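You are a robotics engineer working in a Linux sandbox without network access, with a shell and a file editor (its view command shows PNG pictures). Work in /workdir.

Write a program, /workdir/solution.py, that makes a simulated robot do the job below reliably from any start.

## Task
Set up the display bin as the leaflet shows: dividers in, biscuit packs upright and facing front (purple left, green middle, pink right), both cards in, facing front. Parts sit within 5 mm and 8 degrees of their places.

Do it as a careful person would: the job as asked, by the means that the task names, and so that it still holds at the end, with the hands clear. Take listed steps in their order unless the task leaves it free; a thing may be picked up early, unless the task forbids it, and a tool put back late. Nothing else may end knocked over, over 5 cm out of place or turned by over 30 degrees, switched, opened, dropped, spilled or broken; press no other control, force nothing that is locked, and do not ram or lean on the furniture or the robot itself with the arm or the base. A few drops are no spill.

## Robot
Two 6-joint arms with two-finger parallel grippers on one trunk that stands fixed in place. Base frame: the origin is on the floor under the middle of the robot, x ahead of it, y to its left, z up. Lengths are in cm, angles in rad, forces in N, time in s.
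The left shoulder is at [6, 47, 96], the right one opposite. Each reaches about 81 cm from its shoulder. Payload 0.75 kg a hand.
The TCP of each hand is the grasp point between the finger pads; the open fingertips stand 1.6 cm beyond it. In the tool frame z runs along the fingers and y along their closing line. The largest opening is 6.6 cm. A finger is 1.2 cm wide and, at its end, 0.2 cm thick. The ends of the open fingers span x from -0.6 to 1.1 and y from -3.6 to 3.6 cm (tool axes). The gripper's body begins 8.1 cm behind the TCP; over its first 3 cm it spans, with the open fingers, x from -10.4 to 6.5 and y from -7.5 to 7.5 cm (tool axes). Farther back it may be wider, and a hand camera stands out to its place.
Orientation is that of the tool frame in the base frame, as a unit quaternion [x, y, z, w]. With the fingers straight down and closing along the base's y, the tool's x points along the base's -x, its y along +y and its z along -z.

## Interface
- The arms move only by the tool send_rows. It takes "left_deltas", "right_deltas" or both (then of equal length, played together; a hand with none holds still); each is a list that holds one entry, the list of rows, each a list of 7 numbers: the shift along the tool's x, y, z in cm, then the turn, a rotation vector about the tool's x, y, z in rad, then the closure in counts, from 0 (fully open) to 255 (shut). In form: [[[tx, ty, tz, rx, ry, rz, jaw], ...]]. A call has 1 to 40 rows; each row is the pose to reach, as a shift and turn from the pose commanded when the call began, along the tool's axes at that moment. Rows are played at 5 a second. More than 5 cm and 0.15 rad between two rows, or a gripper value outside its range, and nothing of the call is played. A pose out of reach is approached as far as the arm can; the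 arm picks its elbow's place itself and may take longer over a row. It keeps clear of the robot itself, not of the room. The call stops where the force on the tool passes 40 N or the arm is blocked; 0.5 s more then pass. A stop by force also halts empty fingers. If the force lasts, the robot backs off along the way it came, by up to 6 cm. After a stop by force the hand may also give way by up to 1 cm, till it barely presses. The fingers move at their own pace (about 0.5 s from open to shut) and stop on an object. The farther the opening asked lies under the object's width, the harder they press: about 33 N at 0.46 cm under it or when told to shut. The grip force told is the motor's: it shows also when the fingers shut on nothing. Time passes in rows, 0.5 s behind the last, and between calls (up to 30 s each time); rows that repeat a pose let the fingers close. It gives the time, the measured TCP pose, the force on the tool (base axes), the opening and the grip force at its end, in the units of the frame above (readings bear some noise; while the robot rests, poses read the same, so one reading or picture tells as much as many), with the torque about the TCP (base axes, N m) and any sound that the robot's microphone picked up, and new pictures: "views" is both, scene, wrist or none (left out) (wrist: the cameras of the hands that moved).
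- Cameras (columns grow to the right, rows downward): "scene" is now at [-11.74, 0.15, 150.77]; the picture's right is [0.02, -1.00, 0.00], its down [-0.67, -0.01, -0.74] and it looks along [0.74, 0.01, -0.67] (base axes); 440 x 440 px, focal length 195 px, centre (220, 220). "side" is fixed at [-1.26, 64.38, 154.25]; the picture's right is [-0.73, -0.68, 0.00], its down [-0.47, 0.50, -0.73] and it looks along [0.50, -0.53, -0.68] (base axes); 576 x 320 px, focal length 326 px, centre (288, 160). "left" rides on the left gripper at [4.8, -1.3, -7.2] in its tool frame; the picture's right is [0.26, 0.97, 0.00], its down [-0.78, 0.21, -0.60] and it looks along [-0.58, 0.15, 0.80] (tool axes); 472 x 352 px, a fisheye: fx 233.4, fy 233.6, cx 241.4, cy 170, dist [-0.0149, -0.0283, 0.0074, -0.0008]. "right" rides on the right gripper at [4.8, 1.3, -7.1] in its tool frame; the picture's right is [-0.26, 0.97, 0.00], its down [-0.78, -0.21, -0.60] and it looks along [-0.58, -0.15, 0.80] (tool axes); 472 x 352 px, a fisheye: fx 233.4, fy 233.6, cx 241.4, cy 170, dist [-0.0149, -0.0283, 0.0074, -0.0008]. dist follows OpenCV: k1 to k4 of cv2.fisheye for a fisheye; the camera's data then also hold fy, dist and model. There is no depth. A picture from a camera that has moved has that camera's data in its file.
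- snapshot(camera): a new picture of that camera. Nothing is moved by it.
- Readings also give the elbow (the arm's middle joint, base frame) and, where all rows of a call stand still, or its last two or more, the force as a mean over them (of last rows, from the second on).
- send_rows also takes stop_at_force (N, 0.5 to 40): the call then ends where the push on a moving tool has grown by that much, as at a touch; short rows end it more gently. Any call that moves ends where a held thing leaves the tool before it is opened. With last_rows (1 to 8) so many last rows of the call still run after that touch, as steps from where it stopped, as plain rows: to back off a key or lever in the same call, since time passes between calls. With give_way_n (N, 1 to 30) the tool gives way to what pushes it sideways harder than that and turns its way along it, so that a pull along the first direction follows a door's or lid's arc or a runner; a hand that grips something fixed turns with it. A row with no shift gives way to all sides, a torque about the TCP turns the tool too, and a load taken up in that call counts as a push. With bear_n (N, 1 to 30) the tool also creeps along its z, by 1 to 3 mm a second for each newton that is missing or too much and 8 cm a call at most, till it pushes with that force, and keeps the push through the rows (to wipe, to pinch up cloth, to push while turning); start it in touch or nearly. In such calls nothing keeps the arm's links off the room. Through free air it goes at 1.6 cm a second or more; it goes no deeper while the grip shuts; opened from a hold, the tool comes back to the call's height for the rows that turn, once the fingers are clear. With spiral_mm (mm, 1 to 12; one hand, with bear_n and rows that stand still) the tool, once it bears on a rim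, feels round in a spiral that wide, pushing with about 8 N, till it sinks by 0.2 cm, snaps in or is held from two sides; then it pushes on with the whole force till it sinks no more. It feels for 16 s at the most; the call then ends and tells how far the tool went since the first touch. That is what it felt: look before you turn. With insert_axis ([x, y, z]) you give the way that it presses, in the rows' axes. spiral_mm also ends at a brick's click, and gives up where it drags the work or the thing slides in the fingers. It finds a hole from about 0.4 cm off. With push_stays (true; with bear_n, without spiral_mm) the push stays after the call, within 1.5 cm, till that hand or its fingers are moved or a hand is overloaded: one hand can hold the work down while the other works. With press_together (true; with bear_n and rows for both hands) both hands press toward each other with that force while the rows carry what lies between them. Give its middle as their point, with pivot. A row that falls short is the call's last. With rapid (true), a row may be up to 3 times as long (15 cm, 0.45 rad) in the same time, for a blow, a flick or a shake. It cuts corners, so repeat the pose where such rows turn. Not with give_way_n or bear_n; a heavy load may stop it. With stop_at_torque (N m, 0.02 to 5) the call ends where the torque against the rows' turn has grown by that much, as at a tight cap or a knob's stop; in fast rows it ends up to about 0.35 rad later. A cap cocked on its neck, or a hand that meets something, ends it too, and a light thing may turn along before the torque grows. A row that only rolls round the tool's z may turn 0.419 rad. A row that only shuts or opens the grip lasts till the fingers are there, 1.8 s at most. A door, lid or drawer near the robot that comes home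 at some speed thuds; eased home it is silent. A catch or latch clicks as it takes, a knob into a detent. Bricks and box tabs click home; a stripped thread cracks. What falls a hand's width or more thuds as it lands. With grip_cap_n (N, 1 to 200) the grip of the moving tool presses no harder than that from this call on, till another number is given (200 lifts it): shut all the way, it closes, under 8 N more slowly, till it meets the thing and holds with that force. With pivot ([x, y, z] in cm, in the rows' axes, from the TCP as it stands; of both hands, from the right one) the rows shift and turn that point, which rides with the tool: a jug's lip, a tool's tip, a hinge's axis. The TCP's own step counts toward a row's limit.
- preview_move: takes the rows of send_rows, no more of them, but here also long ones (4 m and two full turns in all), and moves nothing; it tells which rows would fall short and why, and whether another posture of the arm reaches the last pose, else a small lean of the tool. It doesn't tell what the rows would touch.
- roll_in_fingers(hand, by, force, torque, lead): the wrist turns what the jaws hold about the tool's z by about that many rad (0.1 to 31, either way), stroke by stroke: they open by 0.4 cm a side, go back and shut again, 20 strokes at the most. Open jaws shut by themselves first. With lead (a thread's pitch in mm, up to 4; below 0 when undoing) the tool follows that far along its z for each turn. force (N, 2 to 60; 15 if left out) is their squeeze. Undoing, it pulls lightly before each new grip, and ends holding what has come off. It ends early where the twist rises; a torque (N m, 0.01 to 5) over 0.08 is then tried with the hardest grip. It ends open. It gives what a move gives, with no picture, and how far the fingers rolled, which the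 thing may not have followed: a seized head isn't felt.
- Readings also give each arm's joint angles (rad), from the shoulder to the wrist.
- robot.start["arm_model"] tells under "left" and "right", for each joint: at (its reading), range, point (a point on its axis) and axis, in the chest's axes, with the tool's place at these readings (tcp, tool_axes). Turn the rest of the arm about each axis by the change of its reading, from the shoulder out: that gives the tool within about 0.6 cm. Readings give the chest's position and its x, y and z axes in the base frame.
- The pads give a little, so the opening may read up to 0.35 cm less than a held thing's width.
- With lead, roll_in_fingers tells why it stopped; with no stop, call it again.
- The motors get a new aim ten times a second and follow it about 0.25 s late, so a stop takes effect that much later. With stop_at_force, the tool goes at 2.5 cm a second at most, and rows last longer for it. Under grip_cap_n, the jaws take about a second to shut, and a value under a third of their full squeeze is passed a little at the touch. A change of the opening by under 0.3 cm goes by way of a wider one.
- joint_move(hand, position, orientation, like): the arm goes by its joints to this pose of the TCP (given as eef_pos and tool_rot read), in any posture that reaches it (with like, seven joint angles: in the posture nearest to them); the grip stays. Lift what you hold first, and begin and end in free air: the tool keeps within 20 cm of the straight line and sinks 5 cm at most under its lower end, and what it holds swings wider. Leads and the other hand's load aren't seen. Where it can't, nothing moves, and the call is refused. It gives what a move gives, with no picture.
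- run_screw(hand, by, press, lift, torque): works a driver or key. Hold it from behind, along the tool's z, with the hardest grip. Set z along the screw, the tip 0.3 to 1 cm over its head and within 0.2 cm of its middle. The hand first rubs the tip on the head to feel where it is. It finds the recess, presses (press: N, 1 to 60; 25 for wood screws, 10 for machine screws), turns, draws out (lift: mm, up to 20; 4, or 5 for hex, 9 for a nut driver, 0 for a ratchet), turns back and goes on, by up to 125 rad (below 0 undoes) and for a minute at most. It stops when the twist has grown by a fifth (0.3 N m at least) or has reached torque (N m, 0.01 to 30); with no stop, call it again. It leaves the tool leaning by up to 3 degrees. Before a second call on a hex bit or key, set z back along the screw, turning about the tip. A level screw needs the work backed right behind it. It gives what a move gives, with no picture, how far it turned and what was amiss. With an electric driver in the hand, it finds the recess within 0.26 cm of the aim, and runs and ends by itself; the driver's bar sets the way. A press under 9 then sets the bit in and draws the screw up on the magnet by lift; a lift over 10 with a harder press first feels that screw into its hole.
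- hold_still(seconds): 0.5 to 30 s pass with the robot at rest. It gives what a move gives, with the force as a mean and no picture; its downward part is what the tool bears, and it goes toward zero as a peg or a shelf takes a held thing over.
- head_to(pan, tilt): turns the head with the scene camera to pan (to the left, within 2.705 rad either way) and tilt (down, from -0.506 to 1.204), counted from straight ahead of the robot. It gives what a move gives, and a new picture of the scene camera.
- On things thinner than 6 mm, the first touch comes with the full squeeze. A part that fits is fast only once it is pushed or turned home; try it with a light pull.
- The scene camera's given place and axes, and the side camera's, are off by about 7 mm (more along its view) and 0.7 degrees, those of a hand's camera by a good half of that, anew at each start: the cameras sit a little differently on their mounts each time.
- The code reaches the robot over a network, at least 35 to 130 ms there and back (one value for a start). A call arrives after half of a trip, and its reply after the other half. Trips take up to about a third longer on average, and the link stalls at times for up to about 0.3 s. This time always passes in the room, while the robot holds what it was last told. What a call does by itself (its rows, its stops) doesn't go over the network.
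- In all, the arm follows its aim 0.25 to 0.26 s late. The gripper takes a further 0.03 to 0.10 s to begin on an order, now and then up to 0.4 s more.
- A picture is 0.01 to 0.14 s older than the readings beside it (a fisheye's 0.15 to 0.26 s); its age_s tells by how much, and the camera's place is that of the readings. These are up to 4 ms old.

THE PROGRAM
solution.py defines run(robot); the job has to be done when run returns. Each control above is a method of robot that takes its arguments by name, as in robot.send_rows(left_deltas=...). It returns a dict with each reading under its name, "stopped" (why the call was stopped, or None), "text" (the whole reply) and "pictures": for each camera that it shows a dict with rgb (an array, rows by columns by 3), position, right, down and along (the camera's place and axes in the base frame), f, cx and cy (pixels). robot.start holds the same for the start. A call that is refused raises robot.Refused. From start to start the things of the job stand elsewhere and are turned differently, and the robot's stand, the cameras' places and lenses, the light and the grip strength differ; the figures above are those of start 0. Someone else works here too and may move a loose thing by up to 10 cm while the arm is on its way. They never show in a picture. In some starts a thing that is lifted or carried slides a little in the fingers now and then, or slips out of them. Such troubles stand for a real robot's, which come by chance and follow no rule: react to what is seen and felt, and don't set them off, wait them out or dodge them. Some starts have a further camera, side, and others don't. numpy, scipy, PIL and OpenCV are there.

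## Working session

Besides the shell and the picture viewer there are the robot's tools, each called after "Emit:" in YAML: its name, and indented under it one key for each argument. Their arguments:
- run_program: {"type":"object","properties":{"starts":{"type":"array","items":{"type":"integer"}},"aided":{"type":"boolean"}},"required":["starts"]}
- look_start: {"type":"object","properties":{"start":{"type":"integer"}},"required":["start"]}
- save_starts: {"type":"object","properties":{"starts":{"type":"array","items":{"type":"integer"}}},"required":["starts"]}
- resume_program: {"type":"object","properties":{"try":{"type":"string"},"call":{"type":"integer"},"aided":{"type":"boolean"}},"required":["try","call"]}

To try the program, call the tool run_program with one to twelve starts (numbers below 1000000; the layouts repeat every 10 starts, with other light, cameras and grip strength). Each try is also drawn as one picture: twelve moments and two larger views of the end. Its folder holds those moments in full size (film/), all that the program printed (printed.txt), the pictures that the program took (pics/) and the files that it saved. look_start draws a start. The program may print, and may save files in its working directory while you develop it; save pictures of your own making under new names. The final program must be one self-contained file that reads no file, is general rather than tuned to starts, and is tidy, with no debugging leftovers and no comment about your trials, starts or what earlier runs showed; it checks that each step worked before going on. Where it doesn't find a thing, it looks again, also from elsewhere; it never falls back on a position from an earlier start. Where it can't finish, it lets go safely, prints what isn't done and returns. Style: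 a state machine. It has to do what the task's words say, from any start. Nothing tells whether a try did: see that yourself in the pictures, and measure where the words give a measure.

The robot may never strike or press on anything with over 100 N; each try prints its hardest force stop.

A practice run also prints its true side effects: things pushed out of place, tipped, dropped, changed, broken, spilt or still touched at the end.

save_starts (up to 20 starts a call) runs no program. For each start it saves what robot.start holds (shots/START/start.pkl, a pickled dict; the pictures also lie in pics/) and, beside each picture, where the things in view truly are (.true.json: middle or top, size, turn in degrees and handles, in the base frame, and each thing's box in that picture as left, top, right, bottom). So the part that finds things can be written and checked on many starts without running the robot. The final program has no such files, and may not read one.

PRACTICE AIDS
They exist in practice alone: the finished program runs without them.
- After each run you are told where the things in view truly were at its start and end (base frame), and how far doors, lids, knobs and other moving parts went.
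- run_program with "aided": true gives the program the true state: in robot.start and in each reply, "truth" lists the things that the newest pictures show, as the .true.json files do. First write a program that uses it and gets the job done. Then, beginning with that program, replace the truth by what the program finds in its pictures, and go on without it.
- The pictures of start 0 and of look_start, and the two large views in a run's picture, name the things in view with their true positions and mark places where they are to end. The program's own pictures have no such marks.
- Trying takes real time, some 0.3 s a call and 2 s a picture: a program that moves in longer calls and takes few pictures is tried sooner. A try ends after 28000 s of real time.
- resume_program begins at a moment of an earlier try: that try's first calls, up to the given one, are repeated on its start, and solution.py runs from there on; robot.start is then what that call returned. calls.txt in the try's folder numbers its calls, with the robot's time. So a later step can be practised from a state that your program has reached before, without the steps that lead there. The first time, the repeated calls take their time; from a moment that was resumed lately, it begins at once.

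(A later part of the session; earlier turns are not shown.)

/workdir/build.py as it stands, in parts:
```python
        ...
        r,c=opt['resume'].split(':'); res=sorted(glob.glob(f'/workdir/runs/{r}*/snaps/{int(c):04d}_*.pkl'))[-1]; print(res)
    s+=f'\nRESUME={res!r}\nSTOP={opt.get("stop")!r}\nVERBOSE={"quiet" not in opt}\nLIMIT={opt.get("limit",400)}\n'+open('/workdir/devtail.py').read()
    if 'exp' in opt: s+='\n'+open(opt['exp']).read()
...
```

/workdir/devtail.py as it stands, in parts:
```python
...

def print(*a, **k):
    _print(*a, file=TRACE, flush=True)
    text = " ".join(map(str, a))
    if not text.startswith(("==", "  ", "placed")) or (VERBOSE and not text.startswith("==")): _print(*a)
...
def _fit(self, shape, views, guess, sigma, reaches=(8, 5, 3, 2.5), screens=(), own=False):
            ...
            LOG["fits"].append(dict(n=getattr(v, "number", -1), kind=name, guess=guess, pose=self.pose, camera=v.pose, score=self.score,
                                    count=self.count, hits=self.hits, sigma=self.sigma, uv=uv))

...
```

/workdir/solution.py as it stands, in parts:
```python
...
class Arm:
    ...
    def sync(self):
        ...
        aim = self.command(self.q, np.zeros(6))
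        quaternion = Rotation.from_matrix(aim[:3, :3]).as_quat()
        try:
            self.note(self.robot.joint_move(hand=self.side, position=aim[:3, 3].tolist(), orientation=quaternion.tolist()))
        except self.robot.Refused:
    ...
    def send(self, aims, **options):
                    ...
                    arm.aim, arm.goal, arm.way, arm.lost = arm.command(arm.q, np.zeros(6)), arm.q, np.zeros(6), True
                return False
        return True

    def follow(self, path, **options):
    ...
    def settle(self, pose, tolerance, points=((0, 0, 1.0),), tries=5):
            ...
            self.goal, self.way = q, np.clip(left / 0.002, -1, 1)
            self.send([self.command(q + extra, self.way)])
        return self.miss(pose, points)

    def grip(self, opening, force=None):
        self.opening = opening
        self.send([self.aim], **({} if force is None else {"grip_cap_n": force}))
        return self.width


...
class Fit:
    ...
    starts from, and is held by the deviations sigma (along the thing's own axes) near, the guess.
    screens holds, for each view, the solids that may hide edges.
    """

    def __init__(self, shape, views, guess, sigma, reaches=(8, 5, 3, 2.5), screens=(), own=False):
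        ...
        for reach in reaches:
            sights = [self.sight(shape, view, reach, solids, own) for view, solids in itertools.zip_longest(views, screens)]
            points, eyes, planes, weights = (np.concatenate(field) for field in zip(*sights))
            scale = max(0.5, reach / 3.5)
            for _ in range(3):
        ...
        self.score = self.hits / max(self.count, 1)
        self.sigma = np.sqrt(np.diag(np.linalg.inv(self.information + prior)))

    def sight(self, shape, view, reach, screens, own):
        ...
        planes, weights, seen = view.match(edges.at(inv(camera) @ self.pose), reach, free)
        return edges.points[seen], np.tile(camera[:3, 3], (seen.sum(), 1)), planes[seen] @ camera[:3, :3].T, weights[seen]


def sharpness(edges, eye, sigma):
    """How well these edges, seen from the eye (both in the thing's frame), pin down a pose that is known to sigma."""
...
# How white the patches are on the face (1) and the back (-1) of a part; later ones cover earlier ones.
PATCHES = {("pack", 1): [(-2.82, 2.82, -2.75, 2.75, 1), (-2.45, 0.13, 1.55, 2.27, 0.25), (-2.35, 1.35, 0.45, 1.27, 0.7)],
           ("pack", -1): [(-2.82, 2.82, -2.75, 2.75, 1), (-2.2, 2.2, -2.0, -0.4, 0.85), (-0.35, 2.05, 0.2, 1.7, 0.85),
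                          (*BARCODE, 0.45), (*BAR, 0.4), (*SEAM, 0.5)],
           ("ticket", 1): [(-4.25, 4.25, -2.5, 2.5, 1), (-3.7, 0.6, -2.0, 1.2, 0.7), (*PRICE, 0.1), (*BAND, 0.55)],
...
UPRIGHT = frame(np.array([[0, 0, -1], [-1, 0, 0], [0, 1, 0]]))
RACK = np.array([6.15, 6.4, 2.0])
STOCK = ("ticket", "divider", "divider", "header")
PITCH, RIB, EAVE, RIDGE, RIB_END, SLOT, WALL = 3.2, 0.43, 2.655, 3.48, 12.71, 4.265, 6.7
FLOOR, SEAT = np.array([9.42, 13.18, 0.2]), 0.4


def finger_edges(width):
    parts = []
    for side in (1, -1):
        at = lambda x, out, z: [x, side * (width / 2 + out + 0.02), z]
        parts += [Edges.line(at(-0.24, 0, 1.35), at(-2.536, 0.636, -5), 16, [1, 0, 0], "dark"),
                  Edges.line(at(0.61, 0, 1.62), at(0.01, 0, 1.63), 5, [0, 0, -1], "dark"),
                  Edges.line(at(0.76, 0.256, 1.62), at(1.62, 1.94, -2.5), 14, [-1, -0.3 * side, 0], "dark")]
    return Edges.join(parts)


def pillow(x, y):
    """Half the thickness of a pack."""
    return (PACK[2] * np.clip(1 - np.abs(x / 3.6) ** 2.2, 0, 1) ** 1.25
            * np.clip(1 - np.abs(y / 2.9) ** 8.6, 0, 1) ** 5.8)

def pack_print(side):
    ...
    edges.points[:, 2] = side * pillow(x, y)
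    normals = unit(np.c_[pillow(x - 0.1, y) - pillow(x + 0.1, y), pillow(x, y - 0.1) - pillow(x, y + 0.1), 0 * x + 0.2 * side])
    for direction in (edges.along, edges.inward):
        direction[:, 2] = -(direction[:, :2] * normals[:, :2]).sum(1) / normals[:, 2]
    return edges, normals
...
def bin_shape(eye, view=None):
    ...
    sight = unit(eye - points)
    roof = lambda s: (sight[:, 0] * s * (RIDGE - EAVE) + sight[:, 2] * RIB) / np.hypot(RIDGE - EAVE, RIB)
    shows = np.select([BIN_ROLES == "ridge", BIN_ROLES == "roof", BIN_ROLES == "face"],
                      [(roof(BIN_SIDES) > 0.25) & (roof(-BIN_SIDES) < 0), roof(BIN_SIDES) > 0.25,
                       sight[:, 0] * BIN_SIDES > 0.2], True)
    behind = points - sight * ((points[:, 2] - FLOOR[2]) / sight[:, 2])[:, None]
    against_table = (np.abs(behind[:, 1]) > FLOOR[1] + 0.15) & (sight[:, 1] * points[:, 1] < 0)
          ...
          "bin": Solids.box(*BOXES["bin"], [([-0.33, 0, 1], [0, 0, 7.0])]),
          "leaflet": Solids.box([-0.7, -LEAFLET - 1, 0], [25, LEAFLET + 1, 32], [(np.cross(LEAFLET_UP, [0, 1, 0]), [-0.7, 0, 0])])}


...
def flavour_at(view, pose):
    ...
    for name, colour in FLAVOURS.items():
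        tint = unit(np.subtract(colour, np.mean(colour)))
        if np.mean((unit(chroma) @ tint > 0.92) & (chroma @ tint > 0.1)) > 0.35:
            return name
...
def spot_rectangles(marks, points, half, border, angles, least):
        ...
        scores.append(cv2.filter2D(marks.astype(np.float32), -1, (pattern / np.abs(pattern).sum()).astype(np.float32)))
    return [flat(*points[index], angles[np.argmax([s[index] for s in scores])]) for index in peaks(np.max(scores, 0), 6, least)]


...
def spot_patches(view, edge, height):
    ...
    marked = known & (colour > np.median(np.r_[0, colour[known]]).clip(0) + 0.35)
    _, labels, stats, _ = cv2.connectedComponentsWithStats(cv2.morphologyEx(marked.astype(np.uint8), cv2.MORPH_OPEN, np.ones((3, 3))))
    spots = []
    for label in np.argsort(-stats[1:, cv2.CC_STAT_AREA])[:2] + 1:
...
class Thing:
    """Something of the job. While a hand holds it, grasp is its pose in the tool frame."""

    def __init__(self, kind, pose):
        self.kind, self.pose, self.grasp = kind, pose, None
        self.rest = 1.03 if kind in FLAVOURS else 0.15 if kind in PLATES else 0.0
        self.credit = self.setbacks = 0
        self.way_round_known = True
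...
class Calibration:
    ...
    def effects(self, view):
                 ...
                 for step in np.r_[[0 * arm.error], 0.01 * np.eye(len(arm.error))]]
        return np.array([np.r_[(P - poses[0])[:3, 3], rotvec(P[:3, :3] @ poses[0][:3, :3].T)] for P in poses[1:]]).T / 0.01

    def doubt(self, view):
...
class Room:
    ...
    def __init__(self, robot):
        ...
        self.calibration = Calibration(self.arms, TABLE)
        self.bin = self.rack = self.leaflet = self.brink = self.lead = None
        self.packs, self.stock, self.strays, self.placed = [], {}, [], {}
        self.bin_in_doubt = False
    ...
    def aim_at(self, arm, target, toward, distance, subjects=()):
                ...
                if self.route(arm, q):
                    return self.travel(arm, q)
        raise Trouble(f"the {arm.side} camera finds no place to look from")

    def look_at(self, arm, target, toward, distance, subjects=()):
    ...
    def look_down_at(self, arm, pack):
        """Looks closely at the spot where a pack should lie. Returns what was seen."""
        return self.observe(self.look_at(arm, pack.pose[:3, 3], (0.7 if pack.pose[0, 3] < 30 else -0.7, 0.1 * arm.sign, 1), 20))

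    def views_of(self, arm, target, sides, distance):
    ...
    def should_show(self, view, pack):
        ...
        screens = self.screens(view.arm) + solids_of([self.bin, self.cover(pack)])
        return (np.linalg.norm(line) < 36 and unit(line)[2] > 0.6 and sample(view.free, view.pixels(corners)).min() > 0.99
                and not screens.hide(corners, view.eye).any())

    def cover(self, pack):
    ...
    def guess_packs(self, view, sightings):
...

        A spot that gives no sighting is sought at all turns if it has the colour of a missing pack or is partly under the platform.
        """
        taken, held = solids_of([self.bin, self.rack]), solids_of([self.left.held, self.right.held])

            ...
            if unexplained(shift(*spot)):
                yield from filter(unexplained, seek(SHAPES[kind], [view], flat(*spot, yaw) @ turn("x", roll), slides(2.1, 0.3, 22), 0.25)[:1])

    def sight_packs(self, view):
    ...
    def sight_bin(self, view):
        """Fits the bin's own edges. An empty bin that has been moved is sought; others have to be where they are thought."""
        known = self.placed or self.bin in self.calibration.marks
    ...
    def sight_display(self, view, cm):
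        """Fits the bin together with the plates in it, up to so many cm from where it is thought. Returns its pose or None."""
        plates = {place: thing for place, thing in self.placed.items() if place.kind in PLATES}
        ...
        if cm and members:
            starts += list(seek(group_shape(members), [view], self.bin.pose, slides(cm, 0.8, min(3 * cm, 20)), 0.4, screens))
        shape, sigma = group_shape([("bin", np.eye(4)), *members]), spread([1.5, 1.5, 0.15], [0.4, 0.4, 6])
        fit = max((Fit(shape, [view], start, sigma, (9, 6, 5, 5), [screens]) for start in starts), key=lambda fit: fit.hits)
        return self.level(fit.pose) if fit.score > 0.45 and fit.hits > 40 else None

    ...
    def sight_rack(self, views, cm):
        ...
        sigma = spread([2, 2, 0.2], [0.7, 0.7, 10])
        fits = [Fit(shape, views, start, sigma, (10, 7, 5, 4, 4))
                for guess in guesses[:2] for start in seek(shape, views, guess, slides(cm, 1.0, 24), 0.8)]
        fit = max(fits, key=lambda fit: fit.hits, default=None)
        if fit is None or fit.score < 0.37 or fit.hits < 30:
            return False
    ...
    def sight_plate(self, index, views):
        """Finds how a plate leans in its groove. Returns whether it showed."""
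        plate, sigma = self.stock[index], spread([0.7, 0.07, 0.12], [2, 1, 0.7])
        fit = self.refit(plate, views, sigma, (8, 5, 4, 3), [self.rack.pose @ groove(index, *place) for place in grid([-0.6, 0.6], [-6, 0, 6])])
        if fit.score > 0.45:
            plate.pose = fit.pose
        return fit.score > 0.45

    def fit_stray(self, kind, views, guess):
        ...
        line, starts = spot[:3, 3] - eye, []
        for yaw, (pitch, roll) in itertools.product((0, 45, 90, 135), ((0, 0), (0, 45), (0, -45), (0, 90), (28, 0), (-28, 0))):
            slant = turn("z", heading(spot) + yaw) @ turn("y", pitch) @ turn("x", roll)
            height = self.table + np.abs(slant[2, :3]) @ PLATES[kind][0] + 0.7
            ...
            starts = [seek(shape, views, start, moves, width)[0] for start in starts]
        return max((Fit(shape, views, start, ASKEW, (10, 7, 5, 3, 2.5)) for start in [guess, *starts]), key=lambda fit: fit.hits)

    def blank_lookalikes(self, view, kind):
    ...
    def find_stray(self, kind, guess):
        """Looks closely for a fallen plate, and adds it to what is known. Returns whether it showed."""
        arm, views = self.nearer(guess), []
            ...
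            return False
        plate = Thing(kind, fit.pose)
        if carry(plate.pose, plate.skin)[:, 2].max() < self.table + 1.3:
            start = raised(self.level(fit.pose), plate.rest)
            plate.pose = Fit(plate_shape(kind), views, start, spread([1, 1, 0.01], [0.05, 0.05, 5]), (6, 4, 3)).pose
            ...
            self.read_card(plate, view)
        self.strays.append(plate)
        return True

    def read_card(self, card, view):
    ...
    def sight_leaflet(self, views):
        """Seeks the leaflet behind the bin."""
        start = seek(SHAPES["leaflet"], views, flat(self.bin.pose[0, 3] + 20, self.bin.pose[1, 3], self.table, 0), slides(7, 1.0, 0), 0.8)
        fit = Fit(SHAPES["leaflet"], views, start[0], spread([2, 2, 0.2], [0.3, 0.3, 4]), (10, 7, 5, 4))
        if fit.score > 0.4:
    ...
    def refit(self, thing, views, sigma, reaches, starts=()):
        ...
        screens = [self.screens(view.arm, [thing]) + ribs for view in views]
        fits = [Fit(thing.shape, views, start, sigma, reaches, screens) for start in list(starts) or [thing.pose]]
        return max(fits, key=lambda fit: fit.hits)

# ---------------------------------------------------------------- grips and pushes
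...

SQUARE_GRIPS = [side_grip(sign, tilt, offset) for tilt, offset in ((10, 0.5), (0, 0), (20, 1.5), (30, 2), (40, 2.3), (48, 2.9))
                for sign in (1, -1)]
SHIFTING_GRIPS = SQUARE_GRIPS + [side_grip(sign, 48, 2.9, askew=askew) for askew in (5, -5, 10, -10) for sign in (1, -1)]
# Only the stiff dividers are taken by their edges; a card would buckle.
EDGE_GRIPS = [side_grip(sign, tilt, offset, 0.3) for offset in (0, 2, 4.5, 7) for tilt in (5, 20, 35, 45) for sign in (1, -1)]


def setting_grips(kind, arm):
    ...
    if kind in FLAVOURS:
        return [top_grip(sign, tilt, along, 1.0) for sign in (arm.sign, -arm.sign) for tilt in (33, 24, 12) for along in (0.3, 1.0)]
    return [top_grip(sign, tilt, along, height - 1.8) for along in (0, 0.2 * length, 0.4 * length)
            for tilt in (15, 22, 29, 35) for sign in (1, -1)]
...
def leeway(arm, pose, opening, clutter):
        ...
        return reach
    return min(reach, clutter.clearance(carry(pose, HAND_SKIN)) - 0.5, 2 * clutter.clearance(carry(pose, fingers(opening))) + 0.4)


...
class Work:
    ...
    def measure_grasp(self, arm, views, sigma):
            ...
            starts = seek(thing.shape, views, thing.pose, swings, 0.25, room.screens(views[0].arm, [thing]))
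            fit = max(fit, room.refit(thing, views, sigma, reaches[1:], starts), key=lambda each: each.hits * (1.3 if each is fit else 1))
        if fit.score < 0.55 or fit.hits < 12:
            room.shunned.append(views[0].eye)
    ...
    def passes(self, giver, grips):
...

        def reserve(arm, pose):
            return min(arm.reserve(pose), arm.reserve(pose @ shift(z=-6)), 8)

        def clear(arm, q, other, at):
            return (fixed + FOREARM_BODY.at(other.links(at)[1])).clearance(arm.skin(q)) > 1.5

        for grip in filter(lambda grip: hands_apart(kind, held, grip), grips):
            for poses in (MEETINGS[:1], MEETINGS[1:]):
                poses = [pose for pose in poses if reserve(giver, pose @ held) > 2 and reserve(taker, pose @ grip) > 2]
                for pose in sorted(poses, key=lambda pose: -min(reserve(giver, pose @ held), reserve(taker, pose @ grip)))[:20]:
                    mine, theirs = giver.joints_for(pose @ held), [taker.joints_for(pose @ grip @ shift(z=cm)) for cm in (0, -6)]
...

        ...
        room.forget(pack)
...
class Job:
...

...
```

```bash
cd /workdir; cat > /tmp/e3.py <<'E'
from ed import *
# ---- arms
sub('b','''        quaternion = Rotation.from_matrix(aim[:3, :3]).as_quat()
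''','''        position, orientation = aim[:3, 3].tolist(), Rotation.from_matrix(aim[:3, :3]).as_quat().tolist()
''')
sub('b','position=aim[:3, 3].tolist(), orientation=quaternion.tolist()','position=position, orientation=orientation')
sub('b','''            self.send([self.command(q + extra, self.way)])
        return self.miss(pose, points)
''','''            self.send([self.command(q + extra, self.way)])
''')
sub('b','''force}))
        return self.width
''','''force}))
''')
# ---- vision
sub('c','''            sights = [self.sight(shape, view, reach, solids, own) for view, solids in itertools.zip_longest(views, screens)]
''','''            sights = [self.sight(shape, view, reach, solids, own)
                      for view, solids in itertools.zip_longest(views, screens)]
''')
sub('c','''        return edges.points[seen], np.tile(camera[:3, 3], (seen.sum(), 1)), planes[seen] @ camera[:3, :3].T, weights[seen]
''','''        eyes = np.tile(camera[:3, 3], (seen.sum(), 1))
        return edges.points[seen], eyes, planes[seen] @ camera[:3, :3].T, weights[seen]
''')
sub('c','''        self.sigma = np.sqrt(np.diag(np.linalg.inv(self.information + prior)))
''','')
sub('f',', fit.sigma.round(2))',')')
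sub('c','''    screens holds, for each view, the solids that may hide edges.
''','''    screens holds, for each view, the solids that may hide edges. With own, the shape belongs to
    the camera's own hand, and the pose is in the tool frame.
''')
# ---- shapes
sub('d','''PATCHES = {("pack", 1): [(-2.82, 2.82, -2.75, 2.75, 1), (-2.45, 0.13, 1.55, 2.27, 0.25), (-2.35, 1.35, 0.45, 1.27, 0.7)],
''','''PATCHES = {("pack", 1): [(-2.82, 2.82, -2.75, 2.75, 1), (-2.45, 0.13, 1.55, 2.27, 0.25),
                         (-2.35, 1.35, 0.45, 1.27, 0.7)],
''')
sub('d','''    normals = unit(np.c_[pillow(x - 0.1, y) - pillow(x + 0.1, y), pillow(x, y - 0.1) - pillow(x, y + 0.1), 0 * x + 0.2 * side])
''','''    normals = unit(np.c_[pillow(x - 0.1, y) - pillow(x + 0.1, y), pillow(x, y - 0.1) - pillow(x, y + 0.1),
                         np.full_like(x, 0.2 * side)])
''')
sub('d','''32], [(np.cross(LEAFLET_UP, [0, 1, 0]), [-0.7, 0, 0])])}''','''32],
                                [(np.cross(LEAFLET_UP, [0, 1, 0]), [-0.7, 0, 0])])}''')
sub('d','''    return [flat(*points[index], angles[np.argmax([s[index] for s in scores])]) for index in peaks(np.max(scores, 0), 6, least)]
''','''    return [flat(*points[index], angles[np.argmax([score[index] for score in scores])])
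            for index in peaks(np.max(scores, 0), 6, least)]
''')
sub('d','''    _, labels, stats, _ = cv2.connectedComponentsWithStats(cv2.morphologyEx(marked.astype(np.uint8), cv2.MORPH_OPEN, np.ones((3, 3))))
''','''    marked = cv2.morphologyEx(marked.astype(np.uint8), cv2.MORPH_OPEN, np.ones((3, 3)))
    _, labels, stats, _ = cv2.connectedComponentsWithStats(marked)
''')
between('d','def finger_edges(width):','def pillow','''def finger_edges(width):
    """The edges of both fingers that the hand's own camera sees, in the tool frame."""
    def at(side, x, out, z):
        return [x, side * (width / 2 + out + 0.02), z]

    parts = []
    for s in (1, -1):
        parts += [Edges.line(at(s, -0.24, 0, 1.35), at(s, -2.536, 0.636, -5), 16, [1, 0, 0], "dark"),
                  Edges.line(at(s, 0.61, 0, 1.62), at(s, 0.01, 0, 1.63), 5, [0, 0, -1], "dark"),
                  Edges.line(at(s, 0.76, 0.256, 1.62), at(s, 1.62, 1.94, -2.5), 14, [-1, -0.3 * s, 0], "dark")]
    return Edges.join(parts)


''')
sub('d','''    roof = lambda s: (sight[:, 0] * s * (RIDGE - EAVE) + sight[:, 2] * RIB) / np.hypot(RIDGE - EAVE, RIB)
''','''    roof, far_roof = ((sight[:, 0] * side * (RIDGE - EAVE) + sight[:, 2] * RIB) / np.hypot(RIDGE - EAVE, RIB)
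                      for side in (BIN_SIDES, -BIN_SIDES))
''')
sub('d','''                      [(roof(BIN_SIDES) > 0.25) & (roof(-BIN_SIDES) < 0), roof(BIN_SIDES) > 0.25,
                       sight[:, 0] * BIN_SIDES > 0.2], True)
''','''                      [(roof > 0.25) & (far_roof < 0), roof > 0.25, sight[:, 0] * BIN_SIDES > 0.2], True)
''')
sub('d','''        tint = unit(np.subtract(colour, np.mean(colour)))
        if np.mean((unit(chroma) @ tint > 0.92) & (chroma @ tint > 0.1)) > 0.35:''','''        hue = unit(np.subtract(colour, np.mean(colour)))
        if np.mean((unit(chroma) @ hue > 0.92) & (chroma @ hue > 0.1)) > 0.35:''')
sub('d','''PITCH, RIB, EAVE, RIDGE, RIB_END, SLOT, WALL = 3.2, 0.43, 2.655, 3.48, 12.71, 4.265, 6.7
FLOOR, SEAT = np.array([9.42, 13.18, 0.2]), 0.4
''','''# The bin's ribs: their spacing, half thickness, the heights of their roofs, their ends and the slots for the dividers.
PITCH, RIB, EAVE, RIDGE, RIB_END, SLOT = 3.2, 0.43, 2.655, 3.48, 12.71, 4.265
# A corner of the bin's floor, and the heights at which parts stand and at which the walls end.
FLOOR, SEAT, WALL = np.array([9.42, 13.18, 0.2]), 0.4, 6.7
''')
sub('d','''RACK = np.array([6.15, 6.4, 2.0])
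STOCK = ("ticket", "divider", "divider", "header")
''','''# A top corner of the rack, and what stands in its grooves from front to back.
RACK, STOCK = np.array([6.15, 6.4, 2.0]), ("ticket", "divider", "divider", "header")
''')
# ---- world
sub('e','''        return np.array([np.r_[(P - poses[0])[:3, 3], rotvec(P[:3, :3] @ poses[0][:3, :3].T)] for P in poses[1:]]).T / 0.01
''','''        steps = [np.r_[(pose - poses[0])[:3, 3], rotvec(pose[:3, :3] @ poses[0][:3, :3].T)] for pose in poses[1:]]
        return np.array(steps).T / 0.01
''')
sub('e','''    """Something of the job. While a hand holds it, grasp is its pose in the tool frame."""
''','''    """Something of the job.

    While a hand holds it, grasp is its pose in the tool frame. rest is the height of its middle when it lies
    flat, credit grows with each picture that shows it, and setbacks counts the troubles that it has given.
    """
''')
# ---- room
sub('f','''        return self.observe(self.look_at(arm, pack.pose[:3, 3], (0.7 if pack.pose[0, 3] < 30 else -0.7, 0.1 * arm.sign, 1), 20))
''','''        toward = (0.7 if pack.pose[0, 3] < 30 else -0.7, 0.1 * arm.sign, 1)
        return self.observe(self.look_at(arm, pack.pose[:3, 3], toward, 20))
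''')
sub('f','''        return (np.linalg.norm(line) < 36 and unit(line)[2] > 0.6 and sample(view.free, view.pixels(corners)).min() > 0.99
                and not screens.hide(corners, view.eye).any())
''','''        return (np.linalg.norm(line) < 36 and unit(line)[2] > 0.6
                and sample(view.free, view.pixels(corners)).min() > 0.99 and not screens.hide(corners, view.eye).any())
''')
sub('f','''        A spot that gives no sighting is sought at all turns if it has the colour of a missing pack or is partly under the platform.
''','''        A spot that gives no sighting is sought at all turns if it has the colour of a missing pack
        or is partly under the platform.
''')
sub('f','''                yield from filter(unexplained, seek(SHAPES[kind], [view], flat(*spot, yaw) @ turn("x", roll), slides(2.1, 0.3, 22), 0.25)[:1])
''','''                start = flat(*spot, yaw) @ turn("x", roll)
                yield from filter(unexplained, seek(SHAPES[kind], [view], start, slides(2.1, 0.3, 22), 0.25)[:1])
''')
sub('f','''"""Fits the bin's own edges. An empty bin that has been moved is sought; others have to be where they are thought."""''','''"""Fits the bin's own edges. Only an empty bin is sought away from where it is thought to be."""''')
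sub('f','''"""Fits the bin together with the plates in it, up to so many cm from where it is thought. Returns its pose or None."""''','''"""The pose of the bin with the plates in it, up to so many cm from where it is thought to be, or None."""''')
sub('f','''            starts += list(seek(group_shape(members), [view], self.bin.pose, slides(cm, 0.8, min(3 * cm, 20)), 0.4, screens))
''','''            moves = slides(cm, 0.8, min(3 * cm, 20))
            starts += list(seek(group_shape(members), [view], self.bin.pose, moves, 0.4, screens))
''')
sub('f','''        fit = max((Fit(shape, [view], start, sigma, (9, 6, 5, 5), [screens]) for start in starts), key=lambda fit: fit.hits)
''','''        fit = best_fit(Fit(shape, [view], start, sigma, (9, 6, 5, 5), [screens]) for start in starts)
''')
sub('c','''def sharpness(''','''def best_fit(fits):
    return max(fits, key=lambda fit: fit.hits, default=None)


def sharpness(''')
sub('f','''        fits = [Fit(shape, views, start, sigma, (10, 7, 5, 4, 4))
                for guess in guesses[:2] for start in seek(shape, views, guess, slides(cm, 1.0, 24), 0.8)]
        fit = max(fits, key=lambda fit: fit.hits, default=None)
''','''        fit = best_fit(Fit(shape, views, start, sigma, (10, 7, 5, 4, 4))
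                       for guess in guesses[:2] for start in seek(shape, views, guess, slides(cm, 1.0, 24), 0.8))
''')
sub('f','''        fits = [Fit(thing.shape, views, start, sigma, reaches, screens) for start in list(starts) or [thing.pose]]
        return max(fits, key=lambda fit: fit.hits)
''','''        return best_fit(Fit(thing.shape, views, start, sigma, reaches, screens)
                        for start in list(starts) or [thing.pose])
''')
sub('f','''        """Finds how a plate leans in its groove. Returns whether it showed."""''','''        """Finds how a plate leans in its groove."""''')
sub('f','''        fit = self.refit(plate, views, sigma, (8, 5, 4, 3), [self.rack.pose @ groove(index, *place) for place in grid([-0.6, 0.6], [-6, 0, 6])])
''','''        starts = [self.rack.pose @ groove(index, along, lean) for along, lean in grid([-0.6, 0.6], [-6, 0, 6])]
        fit = self.refit(plate, views, sigma, (8, 5, 4, 3), starts)
''')
sub('f','''            plate.pose = fit.pose
        return fit.score > 0.45
''','''            plate.pose = fit.pose
''')
sub('f','''        for yaw, (pitch, roll) in itertools.product((0, 45, 90, 135), ((0, 0), (0, 45), (0, -45), (0, 90), (28, 0), (-28, 0))):
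''','''        leans = ((0, 0), (0, 45), (0, -45), (0, 90), (28, 0), (-28, 0))
        for yaw, (pitch, roll) in itertools.product((0, 45, 90, 135), leans):
''')
sub('f','''        return max((Fit(shape, views, start, ASKEW, (10, 7, 5, 3, 2.5)) for start in [guess, *starts]), key=lambda fit: fit.hits)
''','''        return best_fit(Fit(shape, views, start, ASKEW, (10, 7, 5, 3, 2.5)) for start in [guess, *starts])
''')
sub('f','''and adds it to what is known. Returns whether it showed."""''','''and adds it to what is known if it shows."""''')
sub('f','''        else:
            return False
        plate = Thing''','''        else:
            return
        plate = Thing''')
sub('f','''        self.strays.append(plate)
        return True
''','''        self.strays.append(plate)
''')
sub('f','''        start = seek(SHAPES["leaflet"], views, flat(self.bin.pose[0, 3] + 20, self.bin.pose[1, 3], self.table, 0), slides(7, 1.0, 0), 0.8)
        fit = Fit(SHAPES["leaflet"], views, start[0], spread''','''        guess = flat(self.bin.pose[0, 3] + 20, self.bin.pose[1, 3], self.table, 0)
        start = seek(SHAPES["leaflet"], views, guess, slides(7, 1.0, 0), 0.8)[0]
        fit = Fit(SHAPES["leaflet"], views, start, spread''')
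sub('f','''                    return self.travel(arm, q)
''','''                    self.travel(arm, q)
                    return
''')
sub('f','''        self.bin = self.rack = self.leaflet = self.brink = self.lead = None
        self.packs, self.stock''','''        # The lead is the pose at which a missing part was last known.
        self.bin = self.rack = self.leaflet = self.brink = self.lead = None
        # Packs on the table, plates in the rack's grooves, fallen plates, and parts in their places in the bin.
        self.packs, self.stock''')
# ---- work
sub('g','''SQUARE_GRIPS = [side_grip(sign, tilt, offset) for tilt, offset in ((10, 0.5), (0, 0), (20, 1.5), (30, 2), (40, 2.3), (48, 2.9))
                for sign in (1, -1)]
SHIFTING_GRIPS = SQUARE_GRIPS + [side_grip(sign, 48, 2.9, askew=askew) for askew in (5, -5, 10, -10) for sign in (1, -1)]
''','''SQUARE_GRIPS = [side_grip(sign, tilt, offset)
                for tilt, offset in ((10, 0.5), (0, 0), (20, 1.5), (30, 2), (40, 2.3), (48, 2.9)) for sign in (1, -1)]
SHIFTING_GRIPS = SQUARE_GRIPS + [side_grip(sign, 48, 2.9, askew=askew)
                                 for askew in (5, -5, 10, -10) for sign in (1, -1)]
''')
sub('g','''0.3) for offset in (0, 2, 4.5, 7) for tilt''','''0.3)
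              for offset in (0, 2, 4.5, 7) for tilt''')
sub('g','''along, 1.0) for sign in (arm.sign, -arm.sign)''','''along, 1.0)
                for sign in (arm.sign, -arm.sign)''')
sub('g','''    return min(reach, clutter.clearance(carry(pose, HAND_SKIN)) - 0.5, 2 * clutter.clearance(carry(pose, fingers(opening))) + 0.4)
''','''    body, tips = (clutter.clearance(carry(pose, points)) for points in (HAND_SKIN, fingers(opening)))
    return min(reach, body - 0.5, 2 * tips + 0.4)
''')
sub('g','''            fit = max(fit, room.refit(thing, views, sigma, reaches[1:], starts), key=lambda each: each.hits * (1.3 if each is fit else 1))
''','''            swung = room.refit(thing, views, sigma, reaches[1:], starts)
            fit = swung if swung.hits > 1.3 * fit.hits else fit
''')
between('g','''        def reserve(arm, pose):
            return min(arm.reserve(pose), arm.reserve(pose @ shift(z=-6)), 8)''','''    def hand_over(''','''        def reserve(pose, grip):
            return min(min(arm.reserve(tool), arm.reserve(tool @ shift(z=-6)), 8)
                       for arm, tool in ((giver, pose @ held), (taker, pose @ grip)))

        def clear(arm, q, other, at):
            return (fixed + FOREARM_BODY.at(other.links(at)[1])).clearance(arm.skin(q)) > 1.5

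        for grip in filter(lambda grip: hands_apart(kind, held, grip), grips):
            for poses in (MEETINGS[:1], MEETINGS[1:]):
                poses = [pose for pose in poses if reserve(pose, grip) > 2]
                for pose in sorted(poses, key=lambda pose: -reserve(pose, grip))[:20]:
                    mine = giver.joints_for(pose @ held)
                    theirs = [taker.joints_for(pose @ grip @ shift(z=cm)) for cm in (0, -6)]
                    if mine is not None and all(
                            q is not None and clear(giver, mine, taker, q) and clear(taker, q, giver, mine) for q in theirs):
                        yield grip, pose
                        break

''')
sub('g','''                    if mine is not None and all(
                            q is not None and clear(giver, mine, taker, q) and clear(taker, q, giver, mine) for q in theirs):
''','''                    if all(clear(giver, mine, taker, q) and clear(taker, q, giver, mine) for q in theirs):
''')
sub('g','''        def clear(arm, q, other, at):
            return (fixed + FOREARM_BODY.at(other.links(at)[1])).clearance(arm.skin(q)) > 1.5
''','''        def clear(arm, q, other, at):
            return (q is not None and at is not None
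                    and (fixed + FOREARM_BODY.at(other.links(at)[1])).clearance(arm.skin(q)) > 1.5)
''')
sub('g','''        def reserve(pose, grip):
            return min(min(arm.reserve(tool), arm.reserve(tool @ shift(z=-6)), 8)
                       for arm, tool in ((giver, pose @ held), (taker, pose @ grip)))
''','''        def reserve(arm, pose):
            return min(arm.reserve(pose), arm.reserve(pose @ shift(z=-6)), 8)
''')
sub('g','''                poses = [pose for pose in poses if reserve(pose, grip) > 2]
                for pose in sorted(poses, key=lambda pose: -reserve(pose, grip))[:20]:
''','''                poses = [pose for pose in poses if reserve(giver, pose @ held) > 2 and reserve(taker, pose @ grip) > 2]
                poses.sort(key=lambda pose: -min(reserve(giver, pose @ held), reserve(taker, pose @ grip)))
                for pose in poses[:20]:
''')
sub('g','''        pivot = shift(*carry(grip, TIP)[:2])
        pack.pose = pack.lying @ pivot @ turn("z", -np.degrees(np.arctan(grip[0, 1] / grip[1, 1]))) @ inv(pivot) @ pack.flip
''','''        # Fingers that come askew turn the pack square to themselves.
        pivot, askew = shift(*carry(grip, TIP)[:2]), np.degrees(np.arctan(grip[0, 1] / grip[1, 1]))
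        pack.pose = pack.lying @ pivot @ turn("z", -askew) @ inv(pivot) @ pack.flip
''')
sub('g','''            if min(leeway(arm, spot @ grip, WIDEST, clutter), handiest(picker, spot, passing_grips(picker), clutter)[0]) > 0.4:
''','''            if (leeway(arm, spot @ grip, WIDEST, clutter) > 0.4
                    and handiest(picker, spot, passing_grips(picker), clutter)[0] > 0.4):
''')
sub('g','''        down = turn("y", 180)
        height = room.table + 0.1 - carry(down @ thing.grasp, thing.skin)[:, 2].min()
''','''        down, points = turn("y", 180), carry(thing.grasp, thing.skin)
        height = room.table + 0.1 - carry(down, points)[:, 2].min()
''')
sub('g','clutter.clearance(carry(spot @ thing.grasp, thing.skin))))','clutter.clearance(carry(spot, points))))')
sub('g','''"""Gives a lying part the push that lowers its cost most, and finds it again. Returns whether there was such a push."""''','''"""Gives a lying part the push that lowers its cost most, and finds it again. Returns whether there was one."""''')
sub('g','''"""Sets one finger down beside a lying plate and edges the plate over, so that the other finger clears it too."""''','''"""Sets one finger down beside a lying plate and edges the plate over, till the other finger clears it too."""''')
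sub('g','''        stops = [away, away @ dip @ shift(z=-back), close @ dip @ shift(z=-back / 3), close @ shift(0, -depth, -back / 3)]
''','''        stops = [away, away @ dip @ shift(z=-back), close @ dip @ shift(z=-back / 3),
                 close @ shift(0, -depth, -back / 3)]
''')
sub('g','''            starts = seek(thing.shape, [view], raised(thing.pose, 1.5), slides(2.0, 0.4, 30), 0.25, room.screens(view.arm, [thing]))
''','''            screens = room.screens(view.arm, [thing])
            starts = seek(thing.shape, [view], raised(thing.pose, 1.5), slides(2.0, 0.4, 30), 0.25, screens)
''')
# ---- job
sub('h','''        return next((place for place in PLACES if place not in self.room.placed and place.name not in self.undone), None)
''','''        empty = (place for place in PLACES if place not in self.room.placed)
        return next((place for place in empty if place.name not in self.undone), None)
''')
sub('h','''(self.bin_home is not None) + ["putting the rack back"]''','''(self.bin_home is not None)
        tasks += ["putting the rack back"]''')
sub('h','''        x = NEAREST_X if self.cramped else WORKING_X - 0.35 * abs(pose[1, 3])
        return pose if self.bin_loaded or (room.holder and room.holder.held.kind in PLATES) else flat(x, pose[1, 3], room.table, heading(pose))
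''','''        if self.bin_loaded or (room.holder and room.holder.held.kind in PLATES):
            return pose
        x = NEAREST_X if self.cramped else WORKING_X - 0.35 * abs(pose[1, 3])
        return flat(x, pose[1, 3], room.table, heading(pose))
''')
sub('h','''        return min(0.5, max(self.reach(arm, place, grip) for arm in self.room.arms for grip in setting_grips(place.kind, arm)) - 0.3)
''','''        most = max(self.reach(arm, place, grip) for arm in self.room.arms for grip in setting_grips(place.kind, arm))
        return min(0.5, most - 0.3)
''')
sub('h','''        place = self.place if kind == self.place.kind else [place for place in PLACES if place.kind == kind][STOCK[:index].count(kind)]
''','''        places = [place for place in PLACES if place.kind == kind]
        place = self.place if kind == self.place.kind else places[STOCK[:index].count(kind)]
''')
between('h','''        choices = {index: self.plate_choices(arm, index) for index in self.room.stock}''','''    def lying_cost''','''        tools = [[shift(TIPPING) @ groove(index, lean=TIPPED) @ grip for grip in self.plate_choices(arm, index)]
                 for index in self.room.stock]
        return lambda pose: 1.0 - min(1.0, *(max(arm.reserve(pose @ tool) for tool in some) for some in tools))

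''')
between('h','''        A card has to stick out''','''    # ------------------------------------------------------------ states''','''        A card has to stick out over the table's edge with one end, slanting toward the robot, to be pinched.
        """
        room, rim, length = self.room, part.skin, part.half[0]
        grips = passing_grips(arm)[:1] + SQUARE_GRIPS[-6:] if part.kind in FLAVOURS else EDGE_GRIPS

        def cost(pose):
            overlap = -clutter.clearance(carry(raised(pose, 1 - part.rest), rim))
            if part.kind in CARDS:
                inward, askew = (inv(room.brink) @ pose)[1, 3], pose[:3, 0] @ [0.87, 0.5 * arm.sign, 0]
                return (abs(inward - 0.33 * length) + 0.8 * length * askew ** 2 + 20 * max(0, 1.1 - inward)
                        + 0.5 * max(0, abs(pose[0, 3] - 45.5) - 1.5) + 3 * max(0, overlap + 0.1))
            far, spare = np.linalg.norm(pose[:2, 3] - arm.shoulder[:2]), handiest(arm, pose, grips, clutter)[0]
            outward = max(0, far - 74.5, abs(pose[1, 3] - room.bin.pose[1, 3]) - 49) + 0.15 * max(0, far - 70)
            return 2 * max(0, overlap) + 2 * outward + 0.1 * far * (part.kind in PLATES) - spare
        return cost

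''')
sub('h','''            return {"putting the bin back": "return_bin", "putting the rack back": "return_rack", "parking": "finish"}[task]
''','''            return {"putting the bin back": "return_bin", "putting the rack back": "return_rack"}.get(task, "finish")
''')
sub('h','''            for x, y, side in ((-3, 3, (-0.7, 0.2, 1)), (0, 6, (0.1, 0.8, 1)), (0, 0, (-0.4, 0.4, 1))) if room.bin else ():
''','''            for x, y, side in close_looks if room.bin else ():
''')
sub('h','''        room, views = self.room, []
        for arm in room.arms:
            for view in room.tour(arm):
''','''        """Looks over the whole table and closely at the bin, which also calibrates the arms."""
        room, views = self.room, []
        close_looks = ((-3, 3, (-0.7, 0.2, 1)), (0, 6, (0.1, 0.8, 1)), (0, 0, (-0.4, 0.4, 1)))
        for arm in room.arms:
            for view in room.tour(arm):
''')
sub('h','''"""Looks for missing parts: plates at the rack, and then anything around the last lead and over the whole table."""''','''"""Looks for missing parts around the last lead, at the rack, and then over the whole table."""''')
sub('h','''                yield from room.views_of(room.nearer(room.rack.pose), room.rack.pose[:3, 3], ((-1, 0, 1), (-0.5, 0.6, 1)), 30)
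''','''                rack = room.rack.pose
                yield from room.views_of(room.nearer(rack), rack[:3, 3], ((-1, 0, 1), (-0.5, 0.6, 1)), 30)
''')
sub('h','''        self.part, self.picker = next((pack for pack in self.room.packs if pack.pose[2, 3] > self.room.table + 1.4), None), None
''','''        propped = (pack for pack in self.room.packs if pack.pose[2, 3] > self.room.table + 1.4)
        self.part, self.picker = next(propped, None), None
''')
sub('h','''        arm, (spare, grip) = max(((arm, handiest(arm, plate.lying, grips, clutter)) for arm in room.arms), key=lambda pair: pair[1][0])
''','''        options = [(*handiest(arm, plate.lying, grips, clutter), arm) for arm in room.arms]
        spare, grip, arm = max(options, key=lambda option: option[0])
''')
sub('h','''        if part.kind in PLATES and not (self.cramped or self.bin_loaded) and room.bin.solids.clearance(carry(part.pose, part.skin)) < 8:
''','''        by_bin = room.bin.solids.clearance(carry(part.pose, part.skin)) < 8
        if part.kind in PLATES and by_bin and not (self.cramped or self.bin_loaded):
''')
sub('h','''"""Passes the held part to the other hand: with a grip that can set it in, or with one that leads to such a grip.''','''"""Passes the held part to the other hand, with a grip that can set it in or that leads to such a grip.''')
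sub('h','''                holding = sorted(holding_grips(thing.kind), key=lambda grip: not any(hands_apart(thing.kind, grip, each) for each in own))
''','''                holding = holding_grips(thing.kind)
                holding.sort(key=lambda grip: not any(hands_apart(thing.kind, grip, each) for each in own))
''')
sub('h','''        arm = room.nearer(room.rack.pose)
        path, poses = plan_push(arm, room.rack.pose, box_faces(RACK, RACK[2], 1.2), 8.0, 1.0, cost, room.clutter([room.rack]))
''','''        arm, faces = room.nearer(room.rack.pose), box_faces(RACK, RACK[2], 1.2)
        path, poses = plan_push(arm, room.rack.pose, faces, 8.0, 1.0, cost, room.clutter([room.rack]))
''')
sub('h','''        self.calibrated, self.cramped, self.written_off, self.failed_passes = False, False, 0, 0
        self.bin_home = self.rack_home = self.part = self.picker = None
        self.way = Solids()
''','''        # The table is cramped while the bin is in the way of picking up a fallen plate.
        self.calibrated = self.cramped = False
        # How many parts the last search did not find, and how many hand-overs of the held part have failed.
        self.written_off = self.failed_passes = 0
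        # Where the bin and the rack stood before they were drawn nearer.
        self.bin_home = self.rack_home = None
        # The lying part that is in work, the arm that is to pick it for the bin, and the strip that is being cleared.
        self.part, self.picker, self.way = None, None, Solids()
''')
sub('h','''        try:
            self.state = getattr(self, self.state)()
        except (Trouble, self.room.robot.Refused) as trouble:
''','''        """Runs one state. Whatever goes wrong in it leads to recovery."""
        try:
            self.state = getattr(self, self.state)()
        except Exception as trouble:
''')
sub('h','''    def choose(self):
''','''    def choose(self):
        """Decides on the next step from what is known now."""
''')
sub('h','''    def calibrate(self):
''','''    def calibrate(self):
        """Finds how each camera sits on its hand."""
''')
E
python /tmp/e3.py && python build.py final && python lint.py; awk 'length>120 {print FNR": "$0}' solution.py
```

```text
2807 lines
unused _
unused run
result never used pull_bin
result never used put_down
result never used hand_over
result never used let_go
result never used insert
lines over [(100, 257), (110, 110), (120, 0), (125, 0), (130, 0), (140, 0)]
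1445 print(trouble)
2404 print(f"{self.task}, {self.state}: {trouble}")
2598 print(f"{self.task}: no such part is to be seen")
2806 print("Not done: " + ", ".join(job.undone) if job.undone else "The display bin is set up.")
```

```bash
cd /workdir; python - <<'E'
from ed import *
sub('/workdir/devtail.py','''def print(*a, **k):
''','''def print(*a, **k):
    if sys.exc_info()[0] and sys.exc_info()[0].__name__ not in ("Trouble", "Refused"): _print("".join(traceback.format_exc().splitlines(True)[-7:]))
''')
sub('/workdir/devtail.py',' sigma=self.sigma,','')
E
grep -n "sigma" show.py tr.py fake.py plan.py plan2.py | head -5; (timeout 280 python plan.py 2 2>&1 | tail -5 | cut -c1-200) & (timeout 280 python plan2.py header 0 3 2>&1 | tail -8 | cut -c1-200); wait; python t57.py 051_start72 365 385 450 644 664 | cut -c1-80
```

```text
0 [ 65. -22.] 107 ok {'push_part': 7, 'hand_over': 2} [] 4s
1 [ 55. -16.] 18 ok {'push_part': 8, 'hand_over': 1} [] 3s
2 [ 64. -27.] -147 ok {'push_part': 6, 'hand_over': 2} [] 4s
2 undone [] {'shift_pack': 4, 'push_part': 1, 'pull_rack': 4, 'return_rack': 3, 'recover': 0} 23s slowest [('insert', 1.2), ('put_down', 1.1)]
365 right purple pack 4 admits True body 1.25 tips -0.01 reach 0.83 least 0.50 t
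385 right purple pack 4 admits True body 1.05 tips -0.20 reach 0.65 least 0.50 t
450 right purple pack 4 admits True body 1.01 tips -0.24 reach 0.72 least 0.50 t
644 right purple pack 4 admits True body 0.72 tips -0.07 reach 0.79 least 0.50 t
664 right purple pack 4 admits True body 0.88 tips -0.36 reach 0.66 least 0.50 t
```

```bash
cd /workdir; python build.py quiet limit=2200; rm -rf /tmp/src_052; cp -r src /tmp/src_052; df -h /workdir | tail -1
```

```text
2958 lines
/dev/vda        252G   12G   70G  15% /
```

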